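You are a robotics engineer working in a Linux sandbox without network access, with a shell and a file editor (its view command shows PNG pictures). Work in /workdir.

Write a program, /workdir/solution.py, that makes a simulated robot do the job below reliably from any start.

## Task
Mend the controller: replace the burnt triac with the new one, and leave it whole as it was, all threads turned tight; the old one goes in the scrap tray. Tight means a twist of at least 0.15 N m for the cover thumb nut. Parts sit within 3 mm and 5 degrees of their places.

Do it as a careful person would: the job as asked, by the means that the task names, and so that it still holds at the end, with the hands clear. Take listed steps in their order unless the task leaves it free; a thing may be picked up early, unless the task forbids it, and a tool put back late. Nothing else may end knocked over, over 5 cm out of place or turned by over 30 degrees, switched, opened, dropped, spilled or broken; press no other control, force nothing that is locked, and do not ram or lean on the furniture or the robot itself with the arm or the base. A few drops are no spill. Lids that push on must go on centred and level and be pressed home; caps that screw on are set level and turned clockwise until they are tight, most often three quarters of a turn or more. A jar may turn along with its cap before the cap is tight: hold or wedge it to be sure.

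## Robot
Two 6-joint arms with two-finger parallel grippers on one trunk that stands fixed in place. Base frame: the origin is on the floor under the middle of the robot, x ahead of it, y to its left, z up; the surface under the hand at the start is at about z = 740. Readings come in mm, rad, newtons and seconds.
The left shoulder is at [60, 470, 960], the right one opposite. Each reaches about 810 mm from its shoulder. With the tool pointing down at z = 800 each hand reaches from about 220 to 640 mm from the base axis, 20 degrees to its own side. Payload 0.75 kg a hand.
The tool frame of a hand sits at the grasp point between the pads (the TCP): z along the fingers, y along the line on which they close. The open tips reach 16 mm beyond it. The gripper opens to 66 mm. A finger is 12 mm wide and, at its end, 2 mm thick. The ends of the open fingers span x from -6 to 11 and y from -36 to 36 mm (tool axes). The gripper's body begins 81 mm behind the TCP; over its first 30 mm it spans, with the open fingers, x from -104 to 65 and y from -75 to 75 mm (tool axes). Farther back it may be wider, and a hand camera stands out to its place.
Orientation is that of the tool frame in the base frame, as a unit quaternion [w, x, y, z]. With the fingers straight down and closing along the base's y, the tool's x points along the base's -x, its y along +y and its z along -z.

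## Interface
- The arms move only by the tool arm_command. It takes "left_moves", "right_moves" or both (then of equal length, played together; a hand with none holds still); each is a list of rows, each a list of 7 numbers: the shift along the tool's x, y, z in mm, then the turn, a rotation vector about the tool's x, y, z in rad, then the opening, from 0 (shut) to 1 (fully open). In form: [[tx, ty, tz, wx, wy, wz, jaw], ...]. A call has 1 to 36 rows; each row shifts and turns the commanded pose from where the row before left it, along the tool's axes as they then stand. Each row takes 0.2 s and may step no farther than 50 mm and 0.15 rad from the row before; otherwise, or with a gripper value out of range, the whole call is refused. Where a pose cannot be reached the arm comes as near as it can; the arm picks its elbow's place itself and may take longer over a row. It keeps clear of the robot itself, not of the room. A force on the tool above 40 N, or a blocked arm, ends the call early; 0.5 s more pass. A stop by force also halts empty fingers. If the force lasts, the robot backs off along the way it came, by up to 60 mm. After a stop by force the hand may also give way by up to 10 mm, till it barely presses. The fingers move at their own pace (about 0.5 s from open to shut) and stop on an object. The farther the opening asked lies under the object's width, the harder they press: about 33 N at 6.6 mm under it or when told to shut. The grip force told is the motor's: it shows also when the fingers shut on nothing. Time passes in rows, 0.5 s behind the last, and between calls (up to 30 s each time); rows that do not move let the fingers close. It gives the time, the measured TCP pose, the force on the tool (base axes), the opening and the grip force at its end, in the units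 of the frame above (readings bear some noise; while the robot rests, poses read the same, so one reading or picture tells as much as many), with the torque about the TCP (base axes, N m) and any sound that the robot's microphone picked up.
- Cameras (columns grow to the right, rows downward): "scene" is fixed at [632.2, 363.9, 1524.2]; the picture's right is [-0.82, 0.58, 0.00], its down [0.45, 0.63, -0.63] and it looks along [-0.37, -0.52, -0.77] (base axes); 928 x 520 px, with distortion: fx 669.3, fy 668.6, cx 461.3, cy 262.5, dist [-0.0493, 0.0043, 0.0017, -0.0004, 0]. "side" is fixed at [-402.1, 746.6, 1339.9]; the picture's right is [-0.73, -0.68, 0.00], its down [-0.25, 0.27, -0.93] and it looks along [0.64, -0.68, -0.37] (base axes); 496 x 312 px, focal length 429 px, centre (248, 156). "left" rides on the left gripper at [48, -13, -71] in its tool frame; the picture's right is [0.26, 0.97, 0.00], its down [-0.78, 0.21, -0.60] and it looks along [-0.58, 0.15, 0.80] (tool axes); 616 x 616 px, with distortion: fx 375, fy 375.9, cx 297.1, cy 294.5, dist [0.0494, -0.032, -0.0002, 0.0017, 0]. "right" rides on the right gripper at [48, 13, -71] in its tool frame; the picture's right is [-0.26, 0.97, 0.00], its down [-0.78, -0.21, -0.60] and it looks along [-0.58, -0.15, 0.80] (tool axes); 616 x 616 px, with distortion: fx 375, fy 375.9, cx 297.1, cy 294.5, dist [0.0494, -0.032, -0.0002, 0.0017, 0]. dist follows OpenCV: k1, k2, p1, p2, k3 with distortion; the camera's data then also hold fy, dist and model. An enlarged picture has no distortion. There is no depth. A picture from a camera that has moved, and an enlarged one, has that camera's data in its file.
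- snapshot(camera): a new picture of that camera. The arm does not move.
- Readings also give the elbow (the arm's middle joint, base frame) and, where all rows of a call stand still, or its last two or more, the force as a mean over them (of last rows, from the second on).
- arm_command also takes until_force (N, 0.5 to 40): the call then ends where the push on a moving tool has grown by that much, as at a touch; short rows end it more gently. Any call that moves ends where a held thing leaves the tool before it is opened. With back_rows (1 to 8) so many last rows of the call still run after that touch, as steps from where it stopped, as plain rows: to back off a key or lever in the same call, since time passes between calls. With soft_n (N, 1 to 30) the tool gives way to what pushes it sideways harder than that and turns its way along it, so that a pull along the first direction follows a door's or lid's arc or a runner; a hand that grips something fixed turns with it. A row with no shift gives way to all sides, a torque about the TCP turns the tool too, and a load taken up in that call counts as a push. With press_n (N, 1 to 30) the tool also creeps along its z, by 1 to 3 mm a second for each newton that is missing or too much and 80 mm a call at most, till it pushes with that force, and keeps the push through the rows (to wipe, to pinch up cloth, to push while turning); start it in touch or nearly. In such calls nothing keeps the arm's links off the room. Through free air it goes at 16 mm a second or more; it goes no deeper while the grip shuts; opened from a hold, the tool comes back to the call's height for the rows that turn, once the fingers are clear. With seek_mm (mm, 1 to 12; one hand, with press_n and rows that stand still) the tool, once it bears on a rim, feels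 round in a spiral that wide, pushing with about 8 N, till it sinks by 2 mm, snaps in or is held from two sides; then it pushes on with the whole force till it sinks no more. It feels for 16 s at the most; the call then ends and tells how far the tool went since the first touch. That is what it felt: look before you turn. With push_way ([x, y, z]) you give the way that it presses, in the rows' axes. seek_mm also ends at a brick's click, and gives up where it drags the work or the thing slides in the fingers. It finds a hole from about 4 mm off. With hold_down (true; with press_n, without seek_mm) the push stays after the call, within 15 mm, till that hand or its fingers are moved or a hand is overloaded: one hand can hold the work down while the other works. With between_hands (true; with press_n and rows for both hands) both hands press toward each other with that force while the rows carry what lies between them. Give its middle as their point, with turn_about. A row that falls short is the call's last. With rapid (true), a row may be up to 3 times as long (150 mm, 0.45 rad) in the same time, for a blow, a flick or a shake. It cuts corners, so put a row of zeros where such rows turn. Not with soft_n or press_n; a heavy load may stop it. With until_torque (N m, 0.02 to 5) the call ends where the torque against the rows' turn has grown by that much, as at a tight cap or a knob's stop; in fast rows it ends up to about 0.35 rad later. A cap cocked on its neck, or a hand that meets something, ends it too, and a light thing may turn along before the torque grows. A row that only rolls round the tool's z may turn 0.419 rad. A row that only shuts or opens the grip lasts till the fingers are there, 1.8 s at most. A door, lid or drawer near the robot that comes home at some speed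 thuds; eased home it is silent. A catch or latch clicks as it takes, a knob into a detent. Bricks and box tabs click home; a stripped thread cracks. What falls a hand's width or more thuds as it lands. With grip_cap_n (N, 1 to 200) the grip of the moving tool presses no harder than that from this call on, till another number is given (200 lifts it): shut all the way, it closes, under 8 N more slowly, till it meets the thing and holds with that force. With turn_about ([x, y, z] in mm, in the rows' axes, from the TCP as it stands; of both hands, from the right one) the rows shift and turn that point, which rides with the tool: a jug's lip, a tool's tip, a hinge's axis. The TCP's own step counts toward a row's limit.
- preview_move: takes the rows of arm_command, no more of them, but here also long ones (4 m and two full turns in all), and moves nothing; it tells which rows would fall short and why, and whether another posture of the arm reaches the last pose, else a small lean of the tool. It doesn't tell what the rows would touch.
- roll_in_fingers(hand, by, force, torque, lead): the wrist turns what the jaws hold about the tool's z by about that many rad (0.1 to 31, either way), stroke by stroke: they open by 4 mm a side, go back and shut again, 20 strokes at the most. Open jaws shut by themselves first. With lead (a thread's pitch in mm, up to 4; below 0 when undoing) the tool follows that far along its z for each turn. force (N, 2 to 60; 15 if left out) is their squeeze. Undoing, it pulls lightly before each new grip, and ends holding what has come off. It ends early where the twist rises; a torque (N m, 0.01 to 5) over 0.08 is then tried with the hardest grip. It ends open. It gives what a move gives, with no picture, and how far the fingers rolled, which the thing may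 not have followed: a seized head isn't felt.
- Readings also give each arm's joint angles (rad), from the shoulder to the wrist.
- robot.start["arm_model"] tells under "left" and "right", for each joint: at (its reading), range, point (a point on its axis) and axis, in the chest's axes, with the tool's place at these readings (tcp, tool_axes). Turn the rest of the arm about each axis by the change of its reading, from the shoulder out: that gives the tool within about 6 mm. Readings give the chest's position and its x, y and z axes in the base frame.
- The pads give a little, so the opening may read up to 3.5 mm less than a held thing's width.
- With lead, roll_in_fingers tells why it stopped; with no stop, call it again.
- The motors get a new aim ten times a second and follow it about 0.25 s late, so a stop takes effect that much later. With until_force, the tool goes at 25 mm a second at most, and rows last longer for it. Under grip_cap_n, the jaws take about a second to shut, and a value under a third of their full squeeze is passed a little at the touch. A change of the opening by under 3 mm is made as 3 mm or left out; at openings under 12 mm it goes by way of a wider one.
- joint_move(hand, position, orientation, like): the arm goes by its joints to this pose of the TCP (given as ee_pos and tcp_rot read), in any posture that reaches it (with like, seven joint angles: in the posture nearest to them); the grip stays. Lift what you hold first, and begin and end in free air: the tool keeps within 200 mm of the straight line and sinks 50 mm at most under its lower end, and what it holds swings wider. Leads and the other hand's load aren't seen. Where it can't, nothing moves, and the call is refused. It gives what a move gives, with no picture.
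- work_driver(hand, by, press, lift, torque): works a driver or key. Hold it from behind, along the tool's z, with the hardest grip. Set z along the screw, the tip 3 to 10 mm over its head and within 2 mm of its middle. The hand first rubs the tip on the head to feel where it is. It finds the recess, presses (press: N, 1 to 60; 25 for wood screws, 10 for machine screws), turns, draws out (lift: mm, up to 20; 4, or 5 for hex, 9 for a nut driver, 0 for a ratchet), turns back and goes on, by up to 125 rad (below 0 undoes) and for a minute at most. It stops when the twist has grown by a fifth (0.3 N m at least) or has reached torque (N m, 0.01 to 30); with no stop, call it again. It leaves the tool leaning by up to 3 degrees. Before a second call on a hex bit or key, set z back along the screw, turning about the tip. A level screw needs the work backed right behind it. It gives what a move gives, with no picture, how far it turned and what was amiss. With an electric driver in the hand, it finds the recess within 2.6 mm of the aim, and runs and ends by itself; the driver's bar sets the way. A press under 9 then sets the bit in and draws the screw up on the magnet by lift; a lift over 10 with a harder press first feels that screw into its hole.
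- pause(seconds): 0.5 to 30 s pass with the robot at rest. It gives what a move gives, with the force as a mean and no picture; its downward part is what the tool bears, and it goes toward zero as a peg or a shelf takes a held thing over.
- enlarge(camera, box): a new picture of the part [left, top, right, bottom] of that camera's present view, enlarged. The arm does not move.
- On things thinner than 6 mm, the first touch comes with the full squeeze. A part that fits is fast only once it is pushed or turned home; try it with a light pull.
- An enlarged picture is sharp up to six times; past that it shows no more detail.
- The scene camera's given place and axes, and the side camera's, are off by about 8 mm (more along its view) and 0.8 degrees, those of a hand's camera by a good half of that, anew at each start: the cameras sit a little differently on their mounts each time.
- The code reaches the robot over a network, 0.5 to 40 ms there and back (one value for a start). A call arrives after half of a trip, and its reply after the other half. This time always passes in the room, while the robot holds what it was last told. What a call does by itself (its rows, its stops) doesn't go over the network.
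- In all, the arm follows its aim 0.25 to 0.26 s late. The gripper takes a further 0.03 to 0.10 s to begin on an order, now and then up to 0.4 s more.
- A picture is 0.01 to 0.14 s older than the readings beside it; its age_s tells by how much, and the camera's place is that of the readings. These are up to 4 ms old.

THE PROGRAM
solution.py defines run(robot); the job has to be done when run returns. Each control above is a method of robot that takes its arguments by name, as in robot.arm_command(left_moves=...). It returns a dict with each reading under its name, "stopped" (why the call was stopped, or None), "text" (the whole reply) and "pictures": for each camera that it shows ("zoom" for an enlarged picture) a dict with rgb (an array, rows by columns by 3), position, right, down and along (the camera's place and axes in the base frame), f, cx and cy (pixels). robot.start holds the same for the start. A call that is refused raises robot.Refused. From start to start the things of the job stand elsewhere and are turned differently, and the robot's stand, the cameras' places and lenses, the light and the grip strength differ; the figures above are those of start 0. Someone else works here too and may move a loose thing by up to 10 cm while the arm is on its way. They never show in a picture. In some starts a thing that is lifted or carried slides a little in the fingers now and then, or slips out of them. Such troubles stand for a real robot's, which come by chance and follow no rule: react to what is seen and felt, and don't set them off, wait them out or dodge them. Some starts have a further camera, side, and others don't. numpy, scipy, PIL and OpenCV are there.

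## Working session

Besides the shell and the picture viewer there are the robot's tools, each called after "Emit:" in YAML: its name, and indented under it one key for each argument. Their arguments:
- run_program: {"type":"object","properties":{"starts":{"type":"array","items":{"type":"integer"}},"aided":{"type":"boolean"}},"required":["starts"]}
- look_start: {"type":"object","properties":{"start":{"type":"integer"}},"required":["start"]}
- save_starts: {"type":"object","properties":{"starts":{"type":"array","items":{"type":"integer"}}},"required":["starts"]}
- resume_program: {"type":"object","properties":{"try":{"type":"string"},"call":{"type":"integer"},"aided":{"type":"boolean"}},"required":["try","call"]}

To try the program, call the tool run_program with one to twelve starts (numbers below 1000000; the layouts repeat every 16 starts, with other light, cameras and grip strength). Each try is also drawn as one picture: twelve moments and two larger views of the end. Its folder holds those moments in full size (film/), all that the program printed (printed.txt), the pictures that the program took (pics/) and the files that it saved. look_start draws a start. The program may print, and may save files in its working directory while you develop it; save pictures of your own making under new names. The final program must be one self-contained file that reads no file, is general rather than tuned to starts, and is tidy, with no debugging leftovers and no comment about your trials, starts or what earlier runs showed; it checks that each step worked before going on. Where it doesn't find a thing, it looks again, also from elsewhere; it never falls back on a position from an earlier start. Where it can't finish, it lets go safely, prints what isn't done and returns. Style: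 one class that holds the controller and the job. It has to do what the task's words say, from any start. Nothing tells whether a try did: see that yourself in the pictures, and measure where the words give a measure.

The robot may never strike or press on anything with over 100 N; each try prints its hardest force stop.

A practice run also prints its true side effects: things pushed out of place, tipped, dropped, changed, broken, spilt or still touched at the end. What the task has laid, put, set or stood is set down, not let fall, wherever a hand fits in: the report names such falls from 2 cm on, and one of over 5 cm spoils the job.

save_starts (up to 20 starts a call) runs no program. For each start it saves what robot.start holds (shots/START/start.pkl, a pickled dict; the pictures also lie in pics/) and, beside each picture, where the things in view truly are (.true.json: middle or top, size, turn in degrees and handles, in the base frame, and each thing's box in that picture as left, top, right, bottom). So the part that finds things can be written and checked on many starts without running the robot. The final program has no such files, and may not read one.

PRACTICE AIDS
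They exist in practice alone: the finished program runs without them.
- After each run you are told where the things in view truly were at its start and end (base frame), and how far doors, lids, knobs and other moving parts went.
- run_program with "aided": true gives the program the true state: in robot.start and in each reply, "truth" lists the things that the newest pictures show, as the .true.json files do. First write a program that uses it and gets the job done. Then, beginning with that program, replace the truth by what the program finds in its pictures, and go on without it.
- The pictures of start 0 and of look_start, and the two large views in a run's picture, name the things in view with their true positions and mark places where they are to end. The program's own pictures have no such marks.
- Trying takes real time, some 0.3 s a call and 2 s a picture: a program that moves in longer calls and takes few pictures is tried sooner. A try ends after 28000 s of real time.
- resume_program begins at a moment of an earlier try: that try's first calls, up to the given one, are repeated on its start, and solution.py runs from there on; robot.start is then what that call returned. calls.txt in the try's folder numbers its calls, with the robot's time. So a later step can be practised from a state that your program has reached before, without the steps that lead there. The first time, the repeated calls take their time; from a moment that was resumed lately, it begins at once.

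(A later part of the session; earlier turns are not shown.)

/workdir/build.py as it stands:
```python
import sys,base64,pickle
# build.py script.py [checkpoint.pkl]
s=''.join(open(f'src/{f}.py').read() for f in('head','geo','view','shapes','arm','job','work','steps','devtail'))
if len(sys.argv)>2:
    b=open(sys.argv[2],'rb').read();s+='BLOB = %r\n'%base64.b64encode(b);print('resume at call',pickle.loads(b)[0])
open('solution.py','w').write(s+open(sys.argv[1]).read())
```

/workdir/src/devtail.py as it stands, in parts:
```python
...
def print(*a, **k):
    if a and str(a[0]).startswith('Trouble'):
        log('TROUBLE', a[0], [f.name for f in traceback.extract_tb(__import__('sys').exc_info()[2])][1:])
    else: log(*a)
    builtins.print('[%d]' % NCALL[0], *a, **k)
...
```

```bash
cd /workdir; grep -v "workplace\|controller?" runs/053_start204/log.txt | cut -c1-330 | tail -22; ls runs | tail -4
```

```text
[6] camera left [-0.32  1.86 -4.51] [-4.22  1.21  4.04] [0.9 1.  1.  1. ]
[12] camera right [ 7.23  4.01 -5.36] [ 0.64  0.69 -1.88] [1.   1.   0.97 0.99]
[14] mat 1.000 0.549 [ 5.03  2.52  0.28 -0.    0.   -0.01]
[17] short 6.618 [4.21 1.58 4.85] ['run', 'survey', 'calibrate_arm', 'move']
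[28] arm right 7 [ -0.01   4.15   0.2   63.55  -4.25 -67.97   0.    -0.     0.     2.12   0.74  -0.  ] rms [0.59 0.47 0.37 0.43 0.27 0.18] box [430.79 -37.89 748.39] 0.034
[39] arm left 5 [-15.59  -5.25  -0.47  12.91  -5.53 -39.49 -18.02   4.96  -2.45  -1.42   4.19   1.73] rms [0.22 0.86 0.16 0.52 0.52 0.24] box [430.79 -37.89 748.39] 0.034
[41] controller 0.863 0.854 [-0.13  0.5   0.    0.06 -0.87 -0.08]
[50] gripped 57.700
[51] carried [-5.68  0.36  0.77 -0.72  0.8   0.44]
[56] controller 0.865 0.866 [ 0.28 -0.19  0.31  0.06 -0.95  0.01]
[56] slid [-6.21 -0.02  0.31  0.    0.    0.51] [379.58 -87.91 748.7 ]
[58] controller 0.827 0.837 [ 0.63 -0.38 -0.07 -0.35 -0.22 -0.02]
[60] TRUTH [('cream cover', [388, -98, 790], -89, 0), ('triac', [387, -68, 772], -88, 0), ('cover thumb nu', [386, -32, 801], -70, 0), ('cover thumb nu', [389, -164, 802], 4, 0), ('black controll', [388, -124, 807], -89, 0), ('burnt triac', [431, 137, 766], -91, 0), ('controller hou', [387, -98, 781], -89, 0), ('green project ',
[71] sight right nut 0.893 1.000 [-0.61 -0.56  0.25 -0.08  0.1   0.  ]
[92] loosened [-0.01  0.02  0.04  0.01  0.04  0.06  0.06  0.04  0.04  0.03  0.01  0.03  0.05]
[96] short 61.428 [  9.77 -60.63  -1.45] ['reach_nut', 'hover_over', 'travel', 'move']
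051_start209
051_start210
051_start211
053_start204
```

```bash
cd /workdir && python3 - <<'EOF'
L=[l.split() for l in open('runs/051_start204/calls.txt') if l[0].isdigit()]
out=[]
for a,b in zip(L,L[1:]):
    n=int(b[0])
    if 420<n<700: out.append('%d:%s%.1f'%(n,{'arm_command':'','snapshot':'S','enlarge':'Z','joint_move':'J'}.get(b[3],b[3]),float(b[1])-float(a[1])))
print(' '.join(out))
EOF
```

```text
421:0.9 422:1.4 423:1.0 424:1.8 425:Z0.0 426:S0.1 427:1.4 428:1.0 429:Z0.0 430:1.4 431:1.3 432:1.3 433:1.4 434:1.3 435:1.3 436:1.0 437:0.7 438:1.3 439:S0.0 440:0.8 441:S0.1 442:1.8 443:Z0.0 444:0.7 445:1.0 446:0.9 447:1.0 448:0.9 449:0.9 450:0.9 451:1.0 452:1.7 453:Z0.1 454:S0.0 455:1.2 456:Z0.0 457:S0.1 458:1.4 459:1.3 460:1.3 461:2.5 462:S0.0 463:1.3 464:1.1 465:S0.1 466:1.2 467:1.3 468:0.9 469:3.5 470:Z0.1 471:0.7 472:1.0 473:0.9 474:0.9 475:3.7 476:0.9 477:3.5 478:Z0.0 479:1.1 480:0.9 481:0.9 482:3.6 483:0.9 484:3.5 485:Z0.0 486:1.0 487:1.0 488:0.9 489:0.9 490:3.7 491:0.9 492:3.6 493:Z0.0 494:1.0 495:1.0 496:0.9 497:1.1 498:0.9 499:3.5 500:0.9 501:3.6 502:Z0.0 503:1.0 504:0.9 505:0.9 506:12.2 507:7.7 508:0.9 509:3.5 510:Z0.1 511:0.9 512:1.0 513:0.9 514:0.9 515:12.1 516:8.1 517:0.7 518:J0.7 519:2.1 520:1.0 521:0.7 522:0.7 523:0.8 524:0.7 525:0.7 526:0.7 527:0.8 528:Z0.0 529:1.0 530:0.9 531:0.9 532:1.2 533:0.7 534:0.7 535:0.8 536:0.7 537:0.7 538:0.7 539:0.8 540:0.9 541:0.7 542:1.1 543:2.6 544:S0.0 545:1.9 546:Z0.0 547:0.8 548:1.0 549:0.9 550:0.9 551:0.9 552:1.0 553:0.9 554:2.6 555:Z0.1 556:S0.0 557:1.0 558:Z0.1 559:S0.0 560:1.0 561:1.0 562:0.9 563:0.9 564:1.4 565:1.3 566:1.3 567:2.3 568:S0.1 569:1.3 570:1.1 571:S0.1 572:1.2 573:1.3 574:0.9 575:3.6 576:Z0.0 577:0.8 578:0.9 579:0.9 580:1.0 581:3.5 582:0.9 583:3.7 584:Z0.1 585:0.9 586:1.0 587:0.9 588:0.9 589:3.6 590:0.9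 591:3.5 592:Z0.0 593:1.0 594:1.0 595:0.9 596:0.9 597:0.9 598:1.0 599:0.9 600:3.5 601:0.9 602:3.6 603:Z0.0 604:1.0 605:0.9 606:0.9 607:1.0 608:3.5 609:0.9 610:3.5 611:Z0.1 612:1.0 613:0.9 614:0.9 615:10.3 616:7.7 617:0.9 618:3.5 619:Z0.0 620:1.0 621:1.0 622:0.9 623:0.9 624:1.0 625:7.7 626:7.8 627:0.9 628:3.8 629:Z0.0 630:1.0 631:0.9 632:1.0 633:0.9 634:0.9 635:1.0 636:J0.7 637:1.7 638:0.9 639:0.7 640:0.7 641:0.7 642:0.8 643:0.7 644:0.7 645:0.7 646:Z0.1 647:1.0 648:0.9 649:0.9 650:1.2 651:0.7 652:0.7 653:0.7 654:0.8 655:0.7 656:0.9 657:0.9 658:1.2 659:1.3 660:S0.1 661:3.2 662:Z0.0 663:0.7 664:1.2 665:0.9 666:0.9 667:1.0 668:1.4 669:0.9 670:1.8 671:Z0.0 672:S0.1 673:1.1 674:Z0.0 675:S0.1 676:0.9 677:1.6 678:17.5 679:1.1 680:1.1 681:1.0 682:0.7 683:1.2 684:0.8 685:J0.7 686:3.6 687:S0.0 688:1.0 689:1.3 690:1.0 691:0.9 692:5.4 693:1.5 694:0.9 695:1.0 696:1.5 697:S0.0 698:3.3 699:0.7
```

```bash
cd /workdir && cat > t6.py <<'EOF'
def look(robot, tag):
    r = robot.snapshot(camera='right')
    t = [(t['name'][-4:], [round(v,1) for v in t['centre']], int(t['yaw']), t['tilt']) for t in r.get('truth') or [] if ('nut' in t['name'] and t['centre'][2] > 780) or 'hous' in t['name'] or 'cream' in t['name']]
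    builtins.print(tag, t)
def rd(r):
    builtins.print('   ', r['right_ee_pos'], r['right_joint angles'][-1], r['right_contact_force'], r['right_moment'], r['right_grip_width'], r['stopped'])
def run(robot):
    rd(robot.start)
    look(robot, 'before')
    for k in range(24):
        rd(robot.arm_command(right_moves=[[0, 0, 0, 0, 0, 0.04, 0]]))
        if k % 4 == 2: look(robot, k)
EOF
python3 build.py t6.py
```

```text
(no output)
```

Emit:
resume_program:
  try: "051_start204"
  call: 532
  aided: true

```text
start 204: the program ran to its end; ended at 667 s after 31 calls; force stops 0; side effects: mend box was pushed out of place; mend nut1 is still touched; picture: runs/054_start204/film.png
truly, at the start (base frame, mm): cream cover middle [444.0, -47.0, 790.0], turned -90.0 degrees; triac middle [304.0, 71.0, 759.0], turned -17.0 degrees; cover thumb nut middle [444.0, 19.0, 801.0], turned -90.0 degrees; cover thumb nut middle [444.0, -113.0, 801.0], turned -90.0 degrees; black controller knob middle [444.0, -73.0, 807.0], turned -90.0 degrees; scrap tray top [429.0, 139.0, 755.0], turned -85.0 degrees; scrap tray middle [429.0, 139.0, 760.0], turned -85.0 degrees; controller housing middle [444.0, -47.0, 781.0], turned -90.0 degrees; green project board middle [399.0, -47.0, 751.0], turned -90.0 degrees
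truly, at the end (base frame, mm): cream cover middle [380.0, -102.0, 790.0], turned -96.0 degrees; triac middle [383.0, -73.0, 772.0], turned -96.0 degrees; cover thumb nut middle [372.0, -296.0, 757.0], turned -78.0 degrees; cover thumb nut middle [372.0, -168.0, 801.0], turned -49.0 degrees; black controller knob middle [354.0, -237.0, 760.0], turned -92.0 degrees; burnt triac middle [431.0, 137.0, 766.0], turned -91.0 degrees; scrap tray top [429.0, 139.0, 755.0], turned -86.0 degrees; controller housing middle [380.0, -102.0, 781.0], turned -96.0 degrees; green project board middle [400.0, -47.0, 751.0], turned -90.0 degrees; scrap tray middle [429.0, 139.0, 760.0], turned -86.0 degrees; controller leaflet middle [731.0, -40.0, 873.0], turned -95.0 degrees; blue t-shirt middle [603.0, 484.0, 786.0], its own corners (two of the hem, then the upper outer ends) [[561.0, 386.0, 742.0], [579.0, 418.0, 741.0], [642.0, 387.0, 770.0], [629.0, 388.0, 744.0]], the middle of its top edge [624.0, 543.0, 819.0], 12% lying open
 0.262 [0.6, 2.3, 6.5] [0.06, -0.07, 0.25] 22.4 None
2 [('over', [380.0, -102.0, 790.0], -96, 0), (' nut', [372.0, -168.0, 801.0], -42, 0), ('sing', [380.0, -102.0, 781.0], -96, 0)]
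    [374.9, -165.5, 813.2] 0.291 [0.3, 1.1, 5.7] [0.01, -0.2, 0.33] 22.4 None
    [375.0, -165.5, 813.0] 0.335 [0.0, 1.8, 10.6] [-0.15, -0.03, 0.32] 22.4 None
    [374.9, -165.7, 812.9] 0.372 [-1.5, 0.3, 6.3] [-0.16, -0.06, 0.33] 22.4 None
    [375.0, -165.7, 812.8] 0.415 [-1.1, 0.8, 8.9] [-0.16, 0.01, 0.34] 22.7 None
6 [('over', [380.0, -102.0, 790.0], -96, 0), (' nut', [372.0, -168.0, 801.0], -47, 0), ('sing', [380.0, -102.0, 781.0], -96, 0)]
    [375.0, -165.7, 812.6] 0.457 [1.1, 2.4, 9.6] [-0.12, 0.03, 0.3] 22.7 None
    [374.9, -165.9, 812.5] 0.485 [0.9, 1.6, 7.0] [-0.07, -0.05, 0.34] 22.7 None
    [375.1, -165.8, 812.0] 0.529 [0.2, 1.4, 9.7] [-0.13, 0.03, 0.25] 23.0 None
    [375.0, -165.9, 811.8] 0.572 [0.2, 2.4, 9.9] [-0.11, 0.02, 0.22] 23.0 None
10 [('over', [380.0, -102.0, 790.0], -96, 0), (' nut', [372.0, -168.0, 801.0], -48, 0), ('sing', [380.0, -102.0, 781.0], -96, 0)]
    [374.9, -166.0, 811.7] 0.62 [1.8, 2.5, 8.6] [-0.08, 0.04, 0.19] 23.0 None
    [374.8, -166.1, 811.5] 0.656 [1.4, 2.0, 9.1] [-0.09, -0.01, 0.13] 23.0 None
    [374.6, -166.1, 811.4] 0.696 [0.7, 3.0, 7.4] [-0.1, 0.02, 0.18] 22.7 None
    [374.5, -166.1, 811.3] 0.738 [-0.4, 3.1, 8.6] [-0.1, 0.0, 0.12] 22.7 None
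14 [('over', [380.0, -102.0, 790.0], -96, 0), (' nut', [372.0, -168.0, 801.0], -48, 0), ('sing', [380.0, -102.0, 781.0], -96, 0)]
    [374.2, -166.2, 811.2] 0.778 [0.9, 1.2, 5.8] [-0.07, -0.02, 0.13] 22.7 None
    [374.1, -166.5, 810.9] 0.819 [1.0, 2.2, 5.4] [0.01, -0.09, 0.19] 22.4 None
    [373.8, -166.5, 810.9] 0.855 [-0.8, 2.0, 7.5] [-0.05, -0.06, 0.2] 22.4 None
    [373.3, -166.3, 811.2] 0.892 [-0.8, 1.6, 8.3] [-0.01, -0.04, 0.35] 22.4 None
18 [('over', [380.0, -102.0, 790.0], -96, 0), (' nut', [372.0, -168.0, 801.0], -48, 0), ('sing', [380.0, -102.0, 781.0], -96, 0)]
    [372.9, -166.3, 811.2] 0.934 [-0.4, 2.7, 6.6] [-0.01, -0.05, 0.4] 22.4 None
    [372.6, -166.5, 811.0] 0.969 [-1.0, 2.1, 6.6] [-0.02, -0.04, 0.39] 22.4 None
    [372.2, -166.4, 811.0] 1.005 [-1.9, 1.4, 6.4] [0.06, -0.07, 0.37] 22.7 None
    [372.0, -166.3, 811.0] 1.052 [-2.8, 1.0, 5.3] [0.06, -0.1, 0.35] 22.7 None
22 [('over', [380.0, -102.0, 790.0], -96, 0), (' nut', [372.0, -168.0, 801.0], -49, 0), ('sing', [380.0, -102.0, 781.0], -96, 0)]
    [371.6, -166.1, 811.0] 1.096 [-2.0, 2.0, 8.6] [0.11, 0.01, 0.27] 22.7 None
```

```bash
cd /workdir; ls; cat t7.py; cat build.py; cat runs/051_start204/calls.txt | sed -n 525,705p
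```

```text
a1.py
a10.py
a11.py
a12.py
a13.py
a14.py
a15.py
a16.py
a17.py
a18.py
a19.py
a2.py
a20.py
a21.py
a22.py
a23.py
a24.py
a25.py
a26.py
a27.py
a28.py
a29.py
a3.py
a30.py
a31.py
a32.py
a33.py
a34.py
a35.py
a36.py
a37.py
a4.py
a5.py
a6.py
a7.py
a8.py
a9.py
ba.py
build.py
dev.py
e1.py
e10.py
e11.py
e12.py
e13.py
e14.py
e15.py
e16.py
e17.py
e18.py
e19.py
e2.py
e20.py
e21.py
e22.py
e23.py
e24.py
e25.py
e26.py
e27.py
e28.py
e29.py
e3.py
e30.py
e31.py
e32.py
e33.py
e34.py
e35.py
e36.py
e4.py
e5.py
e6.py
e7.py
e8.py
e9.py
ed.py
final.py
final_v051.py
full.py
kin.py
lib0.py
mk_check.py
mont.py
pf.py
pics
pv.py
rep.py
runs
shots
solution.py
src
src_old1
src_old2
src_old3
src_old4
src_old5
src_old6
start0
t1.py
t2.py
t3.py
t4.py
t5.py
t6.py
t7.py
t8.py
t9.py
view
vis0.py
vis1.py
def look(robot, tag):
    r = robot.snapshot(camera='right')
    t = [(t['name'][-4:], [round(v,1) for v in t['centre']], int(t['yaw']), t['tilt']) for t in r.get('truth') or [] if ('nut' in t['name'] and t['centre'][2] > 780) or 'hous' in t['name']]
    builtins.print(tag, t)
def rd(r):
    builtins.print('   ', r['right_ee_pos'], r['right_joint angles'], r['right_contact_force'], r['right_moment'], r['right_grip_width'], r['right_grip_force'], r['stopped'])
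def run(robot):
    rd(robot.start)
    look(robot, 'before')
    robot.snapshot(camera='scene')
import sys,base64,pickle
# build.py script.py [checkpoint.pkl]
s=''.join(open(f'src/{f}.py').read() for f in('head','geo','view','shapes','arm','job','work','steps','devtail'))
if len(sys.argv)>2:
    b=open(sys.argv[2],'rb').read();s+='BLOB = %r\n'%base64.b64encode(b);print('resume at call',pickle.loads(b)[0])
open('solution.py','w').write(s+open(sys.argv[1]).read())
525 643.2 s arm_command
526 643.9 s arm_command
527 644.7 s arm_command
528 644.7 s enlarge
529 645.7 s arm_command
530 646.6 s arm_command
531 647.5 s arm_command
532 648.7 s arm_command
533 649.4 s arm_command
534 650.1 s arm_command
535 650.9 s arm_command
536 651.6 s arm_command
537 652.3 s arm_command
538 653.0 s arm_command
539 653.8 s arm_command
540 654.7 s arm_command
541 655.4 s arm_command
542 656.5 s arm_command
543 659.1 s arm_command
544 659.1 s snapshot
545 661.0 s arm_command
546 661.0 s enlarge
547 661.8 s arm_command
548 662.8 s arm_command
549 663.7 s arm_command
550 664.6 s arm_command
551 665.5 s arm_command
552 666.5 s arm_command
553 667.4 s arm_command
554 670.0 s arm_command
555 670.1 s enlarge
556 670.1 s snapshot
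557 671.1 s arm_command
558 671.2 s enlarge
559 671.2 s snapshot
560 672.2 s arm_command
561 673.2 s arm_command
562 674.1 s arm_command
563 675.0 s arm_command
564 676.4 s arm_command
565 677.7 s arm_command
566 679.0 s arm_command
567 681.3 s arm_command
568 681.4 s snapshot
569 682.7 s arm_command
570 683.8 s arm_command
571 683.9 s snapshot
572 685.1 s arm_command
573 686.4 s arm_command
574 687.3 s arm_command
575 690.9 s arm_command
576 690.9 s enlarge
577 691.7 s arm_command
578 692.6 s arm_command
579 693.5 s arm_command
580 694.5 s arm_command
581 698.0 s arm_command
582 698.9 s arm_command
583 702.6 s arm_command
584 702.7 s enlarge
585 703.6 s arm_command
586 704.6 s arm_command
587 705.5 s arm_command
588 706.4 s arm_command
589 710.0 s arm_command
590 710.9 s arm_command
591 714.4 s arm_command
592 714.4 s enlarge
593 715.4 s arm_command
594 716.4 s arm_command
595 717.3 s arm_command
596 718.2 s arm_command
597 719.1 s arm_command
598 720.1 s arm_command
599 721.0 s arm_command
600 724.5 s arm_command
601 725.4 s arm_command
602 729.0 s arm_command
603 729.0 s enlarge
604 730.0 s arm_command
605 730.9 s arm_command
606 731.8 s arm_command
607 732.8 s arm_command
608 736.3 s arm_command
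609 737.2 s arm_command
610 740.7 s arm_command
611 740.8 s enlarge
612 741.8 s arm_command
613 742.7 s arm_command
614 743.6 s arm_command
615 753.9 s arm_command
616 761.6 s arm_command
617 762.5 s arm_command
618 766.0 s arm_command
619 766.0 s enlarge
620 767.0 s arm_command
621 768.0 s arm_command
622 768.9 s arm_command
623 769.8 s arm_command
624 770.8 s arm_command
625 778.5 s arm_command
626 786.3 s arm_command
627 787.2 s arm_command
628 791.0 s arm_command
629 791.0 s enlarge
630 792.0 s arm_command
631 792.9 s arm_command
632 793.9 s arm_command
633 794.8 s arm_command
634 795.7 s arm_command
635 796.7 s arm_command
636 797.4 s joint_move
637 799.1 s arm_command
638 800.0 s arm_command
639 800.7 s arm_command
640 801.4 s arm_command
641 802.1 s arm_command
642 802.9 s arm_command
643 803.6 s arm_command
644 804.3 s arm_command
645 805.0 s arm_command
646 805.1 s enlarge
647 806.1 s arm_command
648 807.0 s arm_command
649 807.9 s arm_command
650 809.1 s arm_command
651 809.8 s arm_command
652 810.5 s arm_command
653 811.2 s arm_command
654 812.0 s arm_command
655 812.7 s arm_command
656 813.6 s arm_command
657 814.5 s arm_command
658 815.7 s arm_command
659 817.0 s arm_command
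660 817.1 s snapshot
661 820.3 s arm_command
662 820.3 s enlarge
663 821.0 s arm_command
664 822.2 s arm_command
665 823.1 s arm_command
666 824.0 s arm_command
667 825.0 s arm_command
668 826.4 s arm_command
669 827.3 s arm_command
670 829.1 s arm_command
671 829.1 s enlarge
672 829.2 s snapshot
673 830.3 s arm_command
674 830.3 s enlarge
675 830.4 s snapshot
676 831.3 s arm_command
677 832.9 s arm_command
678 850.4 s arm_command
679 851.5 s arm_command
680 852.6 s arm_command
681 853.6 s arm_command
682 854.3 s arm_command
683 855.5 s arm_command
684 856.3 s arm_command
685 857.0 s joint_move
686 860.6 s arm_command
687 860.6 s snapshot
688 861.6 s arm_command
689 862.9 s arm_command
690 863.9 s arm_command
691 864.8 s arm_command
692 870.2 s arm_command
693 871.7 s arm_command
694 872.6 s arm_command
695 873.6 s arm_command
696 875.1 s arm_command
697 875.1 s snapshot
698 878.4 s arm_command
699 879.1 s arm_command
```

```bash
cd /workdir; cat src/steps.py
```

```text
    # ------------------------------------------------------------ handling parts

    def park(self, arm):
        """Set the held part down in a place on the mat that is seen to be free."""
        thing = arm.held
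        if thing is self.cover:
            return self.put_down(arm, self.mat @ pose(COVER_REST))
        now = self.tool(arm) @ arm.hold
        R = resting(now)[:3, :3] if thing.turns or now[2, 2] < 0.7 else np.eye(3)
        height = half_height(thing, pose(0 * UP, R))
        rows = range(-250, -100, 10) if arm is self.right else range(110, 260, 10)
        spots = [apply(self.mat, [x, y, 0]) for x in range(-75, -15, 10) for y in rows]
        spots.sort(key=lambda p: 0.02 * np.linalg.norm(p - now[:3, 3]) - min(self.room([p + height * UP]), 55))
        for _ in range(3):
            spot = spots[0]
            goal = pose(spot + height * UP, R)
            if self.seems_free(arm, goal):
                break
            spots = [p for p in spots if np.linalg.norm(p - spot) > 55] or spots
        self.put_down(arm, goal)

    def seems_free(self, arm, goal):
        """Carry the held part to just short of a place, and see whether there is only mat round it."""
        back = unit((goal @ inverse(arm.hold))[:3, 0] * [-1, -1, 0])
        self.carry(arm, pose(25 * back) @ goal, 30)
        view = self.look(arm)
        ground = np.vstack([circle([*goal[:2, 3], self.level], radius, ANY)[:, :3] for radius in (8, 16, 24)])
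        uv = pixels(view, ground)
        u, v = np.round(uv[in_sight(view, uv)]).astype(int).T
        log('free?', len(u), (~colours(view)[3][v, u]).sum())
        return (~colours(view)[3][v, u]).sum() < 6

    def lay_aside(self, thing):
        if self.right.held is thing:
            self.park(self.right)

    def hover_over(self, arm, thing, grasp, height, opening):
        """Hover over a part of the controller, and measure where the controller is."""
        self.travel(arm, raised(self.box @ thing.seat @ grasp, height), opening)
        self.see_controller(arm, thing.seat[:3, 3])

    def pull(self, arm, thing, grasp, depth):
        """Pull a part out of its push fit, with a few newtons more at a time."""
        self.close_on(arm, self.box @ thing.seat @ grasp, width_in(thing, grasp), 18)
        start, risen, self.heard = self.tool(arm), 0.0, ''
        for force in range(0, 37, 3):
            self.bear(arm, raised(start, risen + 1), force * UP)
            risen = self.tool(arm)[2, 3] - start[2, 3]
            if 'pop' in self.heard or risen > 6:
                break
        else:
            raise RuntimeError('the %s does not come off' % thing.name)
        log('pulled', force, risen, arm.force, arm.opening)
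        arm.held, arm.hold, arm.width, thing.fitted = thing, inverse(grasp), width_in(thing, grasp) - 1.5, False
        self.move(arm, raised(start, depth), step=7, free=False)

    def misfit(self, arm):
        """Shift and turn from its seat to where the held part is."""
        return pose_gap(self.box @ arm.held.seat, self.tool(arm) @ arm.hold)

    def seated(self, arm, height=0.0):
        """The tool's pose when the held part is at a height over its seat."""
        return raised(self.box @ arm.held.seat, height) @ inverse(arm.hold)

    def line_up(self, arm, high, low):
        """Bring the held part close over its seat, measuring part and controller on the way."""
        seat = arm.held.seat
        self.carry(arm, self.box @ seat, high)
        self.confirm_hold(arm)
        self.see_controller(arm, seat[:3, 3])
        self.move(arm, self.seated(arm, low + 2), step=8)
        self.confirm_hold(arm)
        self.see_controller(arm, seat[:3, 3])
        self.settle(arm, self.seated(arm, low), arm.hold[:3, 3], 0.5, 3)
        log('lined up', self.misfit(arm) * [1, 1, 1, 57, 57, 57], arm.hold[:3, 3])

    def press_home(self, arm, touch, inside):
        """Lower the held part into its push fit, and push harder and harder until it snaps in.
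        touch, inside: heights over the seat at which it should be guided, and at which it surely is."""
        thing, self.heard = arm.held, ''
        self.bear(arm, self.seated(arm, touch), -2 * UP, 5)
        log('touch', self.misfit(arm) * [1, 1, 1, 57, 57, 57])
        for feel in (self.misfit(arm)[2] > inside, True):
            if feel:
                self.feel_in(arm)
                log('felt', self.misfit(arm) * [1, 1, 1, 57, 57, 57])
            if self.misfit(arm)[2] > 8:
                break
            for force in (6, 12, 16, 20, 24, 27, 30, 33, 36):
                if 'snap' in self.heard or self.bear(arm, self.seated(arm, self.misfit(arm)[2] - 1), -force * UP):
                    break
            log('pushed', force, self.misfit(arm)[:3], arm.force)
            if 'snap' in self.heard:
                thing.fitted = True
                return self.let_go(arm, 32)
            self.relax(arm)
        raise RuntimeError('the %s does not snap in' % thing.name)

    # ------------------------------------------------------------ the housing

    def hold_housing(self, y, lean):
        """Grip the housing's walls with the right hand."""
        grasp = tips_at([0, y, 22], -np.pi / 2, lean)
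        self.travel(self.right, raised(self.box @ grasp, 55), FULL_OPENING)
        self.see_controller(self.right, [0, y, 22])
        self.close_on(self.right, self.box @ grasp, 2 * COVER_HALF[0], 28)

    def release_housing(self):
        self.relax(self.right)
        self.grip(self.right, FULL_OPENING)
        self.rise(self.right, 55)

    def work_place(self):
        """The nearest free place on the mat at which the right hand reaches the nuts well, and the left the socket."""
        body = box_points(np.array([29, 85, 5]), 10) + 8 * UP
        shifts = [[x, y, 0] for x in range(0, -151, -5) for y in range(-60, 61, 5)]
        for shift in sorted(shifts, key=np.linalg.norm):
            box = pose(shift) @ self.home
            points = apply(box, body)
            if (spare_reach(self.right, box @ self.nuts[1].seat @ NUT_GRASP) > 40
                    and spare_reach(self.left, box @ self.new.seat @ TRIAC_GRASP) > 55
                    and self.room(points, ['housing']) > 6
                    and box_distance(points + 8 * UP, self.mat @ pose(COVER_REST), self.cover.half) > 6
                    and (np.abs(apply(inverse(self.mat), points)[:, :2]) < MAT_HALF).all()):
                return box
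        raise RuntimeError('there is no room to bring the controller within reach')

    def slide(self, goal, slack):
        """Carry the controller just over the mat, round the strips' near side, unless it is near enough its goal."""
        arm = self.right
        if stud_shift(self.box, goal) < slack:
            return
        self.hold_housing(0, 0.25)
        hold = inverse(self.box) @ self.tool(arm)
        near, far = sorted([self.box[:2, 3], goal[:2, 3]], key=lambda p: p[0])
        stops = [flat([*p, self.box[2, 3]], yaw_of(goal)) @ hold
                 for p in (self.box[:2, 3], (near[0], far[1]), goal[:2, 3])]
        try:
            self.move(arm, *[raised(T, 10) for T in stops], step=6, free=False)
            log('carried', pose_gap(stops[-1], self.tool(arm)) * [1, 1, 1, 57, 57, 57])
            self.bear(arm, raised(stops[-1], -1.5), -2 * UP, 5)
        finally:
            box = self.tool(arm) @ inverse(hold)
            self.box = flat([*box[:2, 3], self.box[2, 3]], yaw_of(box))
        self.release_housing()
        self.see_controller(arm, [0, 0, 22])
        log('slid', pose_gap(goal, self.box) * [1, 1, 1, 57, 57, 57], self.box[:3, 3])
        if stud_shift(self.box, goal) > slack:
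            raise RuntimeError('the controller has not come along')

    def look_over(self):
        """Measure the controller from over its middle."""
        self.travel(self.right, self.box @ tips_at([0, -25, 80], np.pi / 2), FULL_OPENING)
        self.see_controller(self.right, COVER_TOP * UP)

    def bring_near(self):
        """Bring the controller within reach, or back there if the work has made it wander."""
        if self.place is None:
            self.place = self.work_place()
        else:
            self.look_over()
        self.slide(self.place, 22)

    # ------------------------------------------------------------ the nuts

    def nut_pose(self, nut):
        """Pose of a nut on its stud."""
        return raised(self.box @ nut.seat, NUT_PITCH * min(nut.turned, NUT_TRAVEL) / (2 * np.pi))

    def reach_nut(self, nut):
        self.hover_over(self.right, nut, NUT_GRASP, 34, 36)
        self.move(self.right, self.nut_pose(nut) @ NUT_GRASP, step=10)

    def regrip_nut(self, nut, roll, x=1.0):
        """Let go of a nut on its stud, turn the wrist to an angle, see where the nut now is, and take it again."""
        arm = self.right
        self.grip(arm, 36)
        self.roll(arm, arm.spin * (roll - arm.q[5]))
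        nut.pose = self.nut_pose(nut)
        self.find_again(arm, nut)
        self.box = pose((nut.pose - self.nut_pose(nut))[:3, 3] * [1, 1, 0]) @ self.box
        yaw = yaw_of(self.tool(arm) @ pose(0 * UP, DOWN))
        self.settle(arm, tips_at(apply(self.nut_pose(nut), -2.5 * UP), yaw, 0, x), TIP * UP, 0.7, 3)
        self.relax(arm)
        self.grip(arm, 0)
        self.feel_nut(nut)

    def feel_nut(self, nut):
        if not 20.5 < self.right.opening < 25.5:
            nut.pose, nut.missing = self.nut_pose(nut), True
            raise RuntimeError('the %s is not between the fingers' % nut.name)

    def stroke(self, nut, by, step=0.4, **options):
        """Turn a nut, clockwise above 0. Gives why the turn was stopped, or None."""
        arm = self.right
        before = arm.q[5]
        stopped = self.roll(arm, by, step, **options)
        nut.turned = max(nut.turned - arm.spin * (arm.q[5] - before), 0)
        log('stroke', arm.q[5] - before, nut.turned, arm.moment, arm.opening)
        self.feel_nut(nut)
        return stopped

    def twist_nut(self, nut, roll, way, steps):
        """Take a nut with the pads' middles at a wrist angle, and turn it in small steps, clockwise if way is 1.
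        After each, yields the twists so far, beyond the wrist's friction."""
        arm = self.right
        self.grip(arm, 36)
        self.sync(arm)
        self.roll(arm, roll - 0.3 * way - arm.q[5])
        idle = []
        for _ in range(6):
            self.roll(arm, 0.05 * way)
            idle.append(-way * arm.moment @ arm.read[:3, 2])
        self.regrip_nut(nut, arm.q[5], TIPS[0])
        self.bear(arm, self.tool(arm), -8 * UP)
        twists = [0.0]
        for _ in range(steps):
            self.roll(arm, 0.04 * way)
            twists.append(-way * arm.moment @ arm.read[:3, 2] - np.mean(idle[1:]))
            yield np.convolve(twists, [0.5, 0.5], 'valid')

    def loosen(self, nut):
        """Turn a tight nut back slowly, until it runs freely."""
        for _ in range(8):
            for twists in self.twist_nut(nut, 0, -1, 26):
                if len(twists) > 12 and twists[-12:].mean() < 0.06:
                    log('loosened', twists)
                    nut.turned = 0.5
                    return self.relax(self.right)
            log('still tight', twists)
            self.relax(self.right)
        raise RuntimeError('the %s does not come loose' % nut.name)

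    def comes_off(self, nut):
        """Move the gripped nut up and aside, and see whether the cover stays behind. If it does, the nut is
        in hand. If it comes along, whole or by this end, the nut is on its thread, and is set back."""
        arm = self.right
        before = self.look(arm)
        body = apply(inverse(before.pose) @ self.nut_pose(nut), corners(nut.half + 2))
        before.hidden = cv2.dilate(before.hidden + hull_mask(before, body), np.ones((13, 13)))
        patch = box_points(np.array([36, 22, 0]), 1)[::2] - nut.half[2] * UP
        points = apply(self.box @ nut.seat, patch)
        lever = 1 + patch[:, 1:2] * np.sign(nut.seat[1, 3]) / (STUDS[1] + COVER_HALF[1])
        self.bear(arm, raised(before.tool, 7), rows=4)
        for shift in ([-4, 2, -8], [-7, 4, -12]):
            self.bear(arm, before.tool @ pose(shift))
            self.feel_nut(nut)
            after = self.look(arm)
            after.hidden = before.hidden
            carried = apply(after.tool @ inverse(before.tool), points) - points
            stayed = likeness(before, after, points, [points])
            came = likeness(before, after, points, [points + carried, points + carried * lever])
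            log('comes off', stayed, came, (after.tool - before.tool)[:3, 3])
            if stayed > max(came + 0.25, 0.55):
                arm.held, arm.hold, arm.width, nut.fitted = nut, inverse(NUT_GRASP), arm.opening, False
                self.rise(arm, 12)
                return True
            if came > stayed + 0.25:
                break
        self.bear(arm, raised(before.tool, 6))
        self.bear(arm, before.tool, rows=4)
        return False

    def unscrew(self, nut):
        if nut.fitted:
            self.bring_near()
            self.reach_nut(nut)
            if nut.turned < STROKE:
                self.loosen(nut)
            self.regrip_nut(nut, STROKE / 2)
            for number in range(12):
                if nut.turned > NUT_TRAVEL + 2 and self.comes_off(nut):
                    break
                if number:
                    self.regrip_nut(nut, STROKE / 2)
                self.stroke(nut, -STROKE)
            else:
                raise RuntimeError('the %s does not come off' % nut.name)
        self.lay_aside(nut)

    def start_nut(self, nut):
        """Set the held nut on its stud and turn it, until its thread has caught."""
        arm = self.right
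        for _ in range(4):
            self.line_up(arm, 30, 11)
            if not -1.5 < arm.hold[0, 3] < 3.5 or abs(arm.hold[0, 2]) > 0.07:
                raise RuntimeError('the %s sits askew in the fingers' % nut.name)
            for _ in range(3):
                self.bear(arm, self.seated(arm, 4), -4 * UP, 4)
                log('touch', self.misfit(arm) * [1, 1, 1, 57, 57, 57])
                if np.hypot(*self.misfit(arm)[:2]) < 0.9:
                    break
            arm.held, nut.fitted, nut.turned = None, True, NUT_TRAVEL
            self.stroke(nut, STROKE / 2 - arm.spin * arm.q[5])
            if not self.comes_off(nut):
                return
        raise RuntimeError('the thread of the %s does not catch' % nut.name)

    def tighten(self, nut, roll):
        """Turn a seated nut on until the twist is ample or the fingers have ridden over one of its facets.
        Gives the greatest twist."""
        for twists in self.twist_nut(nut, roll, 1, 36):
            if twists[-1] > TARGET_TWIST or (twists[:-16] > 0.12).any():
                break
        log('tighten', twists)
        self.relax(self.right)
        self.grip(self.right, 36)
        return twists.max()

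    def screw_on(self, nut):
        self.bring_near()
        if nut.fitted:
            self.reach_nut(nut)
            self.regrip_nut(nut, STROKE / 2)
            self.comes_off(nut)
        else:
            self.fetch(self.right, nut, NUT_GRASP)
        if self.right.held:
            self.start_nut(nut)
        wanted = TIGHT + 0.07
        for number in range(12):
            self.regrip_nut(nut, -STROKE / 2)
            if nut.turned > STROKE + 7:
                self.stroke(nut, STROKE)
            elif self.stroke(nut, STROKE, 0.08, until_torque=0.08):
                if self.tighten(nut, 0.2 * (number % 3 - 1)) > wanted:
                    return self.rise(self.right, 30)
                wanted = max(wanted - 0.02, TIGHT + 0.03)
        raise RuntimeError('the %s does not get tight' % nut.name)

    # ------------------------------------------------------------ the steps

    def find_parts(self):
        for thing in (self.tray, self.new):
            if thing.pose is None:
                self.search(self.left, thing, apply(self.mat, [0, 0.6 * MAT_HALF[1], 0]))
        self.withdraw(self.left)

    def take_knob_off(self):
        right, left = self.right, self.left
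        if self.knob.fitted:
            self.withdraw(right)
            press = tips_at([0, 13, COVER_TOP], np.pi / 2, 0.78, -1.3)
            self.travel(left, raised(self.box @ press, 35), 0)
            self.see_controller(left, [0, 13, COVER_TOP])
            self.settle(left, raised(self.box @ press, 7), TIPS, 1.5, 2)
            self.bear(left, self.box @ press, -3 * UP)
            self.bear(left, self.box @ press, -24 * UP, 6)
            self.hover_over(right, self.knob, KNOB_PULL, 30, 48)
            self.pull(right, self.knob, KNOB_PULL, 26)
            self.relax(left)
            self.rise(left, 40)
            self.withdraw(left)
            self.see_controller(right, [0, SHAFT, COVER_TOP])
        self.lay_aside(self.knob)

    def take_cover_off(self):
        arm, cover = self.right, self.cover
        if cover.fitted:
            self.bring_near()
            self.hover_over(arm, cover, COVER_GRASP, 42, FULL_OPENING)
            self.close_on(arm, cover.pose @ COVER_GRASP, 2 * COVER_HALF[0], 15)
            self.note_hold(arm, cover, COVER_GRASP)
            self.lift_straight(arm)
        self.lay_aside(cover)

    def in_tray(self, thing):
        return (np.abs(apply(inverse(self.tray.pose), thing.pose[:3, 3])) < TRAY_HALF + [-10, -10, 15]).all()

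    def scrap_old_triac(self):
        arm, old, tray = self.left, self.old, self.tray
        if old.fitted:
            self.hold_housing(-10, 0.56)
            self.bear(self.right, raised(self.tool(self.right), -1), -20 * UP, 5)
            self.hover_over(arm, old, TRIAC_GRASP, 38, 26)
            self.pull(arm, old, TRIAC_GRASP, 42)
            self.check_hold(arm)
            self.release_housing()
            self.withdraw(self.right)
        elif self.in_tray(old):
            return
        else:
            self.take(arm, old, self.top_grasp(arm, old, old.pose)[1])
        R = resting(self.tool(arm) @ arm.hold)[:3, :3]
        height = self.level + TRAY_FLOOR + half_height(old, pose(0 * UP, R))
        self.travel(arm, within_reach(arm, pose([*tray.pose[:2, 3], height + 60], R) @ inverse(arm.hold), spare=15))
        self.find_again(arm, tray)
        self.put_down(arm, pose([*tray.pose[:2, 3], height], R))
        self.find_again(arm, old)
        self.find_again(arm, tray)
        if not self.in_tray(old):
            raise RuntimeError('the burnt triac is not in the tray')

    def fit_new_triac(self):
        self.fetch(self.left, self.new, TRIAC_GRASP)
        self.line_up(self.left, 42, 10)
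        self.press_home(self.left, 1, 3.4)
        self.withdraw(self.left)

    def put_cover_on(self):
        arm, cover = self.right, self.cover
        self.look_over()
        if cover.fitted:
            return
        self.take(arm, cover, COVER_GRASP)
        self.carry(arm, self.box @ cover.seat @ pose([-55, -120, 0]), 36)
        self.confirm_hold(arm)
        self.see_controller(arm, COVER_TOP * UP, 3.5)
        self.move(arm, self.seated(arm, 36))
        self.move(arm, self.seated(arm, 30), step=3)
        self.confirm_hold(arm)
        self.settle(arm, self.seated(arm, 30), TIPS, 0.5, 4)
        for height, stuck in ((21, 31), (13, 23), (6, 16), (0, 10), (-2, 3.5), (-2, 8)):
            self.bear(arm, self.seated(arm, max(height, self.misfit(arm)[2] - 10)), rows=4)
            log('cover down', self.misfit(arm) * [1, 1, 1, 57, 57, 57])
            if self.misfit(arm)[2] > stuck:
                self.feel_in(arm)
        if self.misfit(arm)[2] > 4.5:
            raise RuntimeError('the cover does not go over the studs')
        cover.fitted = True
        self.let_go(arm, 40)
        self.see_controller(arm, COVER_TOP * UP)

    def put_knob_on(self):
        self.bring_near()
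        self.fetch(self.right, self.knob, KNOB_GRASP)
        self.line_up(self.right, 34, 18)
        self.press_home(self.right, 11, 5)

    def finish(self):
        self.slide(self.home, 14)
        for arm in (self.right, self.left):
            self.withdraw(arm)

    # ------------------------------------------------------------ the job

    def free_hands(self):
        """Get both hands out of the work, set down what they hold well clear of it, and draw them back."""
        self.margin = 30.0
        for arm in (self.left, self.right):
            if self.tool(arm)[2, 3] < self.level + 120:
                self.relax(arm)
                if not arm.held:
                    self.grip(arm, arm.opening + 12)
                self.rise(arm, 45)
            self.sync(arm)
        for arm in (self.left, self.right):
            if not arm.held:
                self.withdraw(arm)
        for arm in (self.left, self.right):
            if arm.held:
                self.park(arm)
                self.withdraw(arm)
        self.margin = 0.0

    def astray(self, thing):
        """Whether a part is lost, or lies loose where it is in the way."""
        if thing.pose is None or thing.missing or thing.fitted:
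            return thing.pose is not None and thing.missing
        if thing is self.cover:
            return stud_shift(thing.pose, self.mat @ pose(COVER_REST)) > 10
        return self.over_controller(thing)

    def retrieve(self, thing):
        """Find a part anew, and lay it aside if it is in the way."""
        arm = self.left if thing in (self.old, self.new, self.tray) else self.right
        thing.fitted = False
        self.search(arm, thing, thing.pose[:3, 3])
        if thing in (self.old, *self.nuts):
            off = np.abs(apply(inverse(self.box @ thing.seat), thing.pose[:3, 3]))
            thing.fitted = (off < ([7, 7, 12] if thing in self.nuts else 4.5)).all()
        if self.astray(thing):
            self.take(arm, thing, self.top_grasp(arm, thing, thing.pose)[1])
            self.park(arm)
        self.withdraw(arm)

    def recover(self, thorough):
        """Free the hands and find what has gone astray; thorough: look over all the loose parts again."""
        self.free_hands()
        if self.home is None:
            return
        if self.astray(self.cover):
            self.retrieve(self.cover)
        self.find_controller()
        for thing in self.things:
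            loose = thing.pose is not None and not thing.fitted and thing in (self.knob, self.new, *self.nuts)
            if self.astray(thing) or (thorough and loose):
                self.retrieve(thing)

    def attempt(self, step):
        """Carry out a step, putting things right and trying again after any trouble. Tells whether it is done."""
        servos = self.left.servo.copy(), self.right.servo.copy()
        for number in range(6):
            try:
                if number:
                    self.left.servo[:], self.right.servo[:] = servos      # a touch spoils what is learnt of friction
                    self.recover(number % 2 == 0)
                step()
                return True
            except self.troubles as trouble:
                print('Trouble: %s.' % str(trouble).rstrip('.'))
        return False

    def stand_back(self):
        """Leave the work: lay down what is in hand, if need be straight below, and draw the hands back."""
        with suppress(*self.troubles):
            return self.free_hands()
        for arm in (self.left, self.right):
            with suppress(*self.troubles):
                if arm.held:
                    self.play(arm, [raised(arm.aim, self.level - self.tool(arm)[2, 3])], until_force=8)
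                arm.held = None
                self.grip(arm, arm.opening + 14)
                self.rise(arm, 60)

    def steps(self):
        first, second = self.nuts
        return [('find the controller', self.survey),
                ('find the new triac and the tray', self.find_parts),
                ('bring the controller within reach', self.bring_near),
                ('pull the knob off', self.take_knob_off),
                ('unscrew the right nut', lambda: self.unscrew(first)),
                ('unscrew the left nut', lambda: self.unscrew(second)),
                ('lift the cover off', self.take_cover_off),
                ('put the burnt triac in the tray', self.scrap_old_triac),
                ('fit the new triac', self.fit_new_triac),
                ('put the cover on', self.put_cover_on),
                ('screw the right nut on', lambda: self.screw_on(first)),
                ('screw the left nut on', lambda: self.screw_on(second)),
                ('push the knob on', self.put_knob_on),
                ('put the controller back', self.finish)]

    def mend(self):
        steps = self.steps()
        while steps and self.attempt(steps[0][1]):
            steps.pop(0)
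        if steps:
            self.stand_back()
            print('Not done: %s.' % '; '.join(name for name, _ in steps))
        else:
            print('The triac is replaced, and the controller is whole again.')


def run(robot):
    Mender(robot).mend()
```

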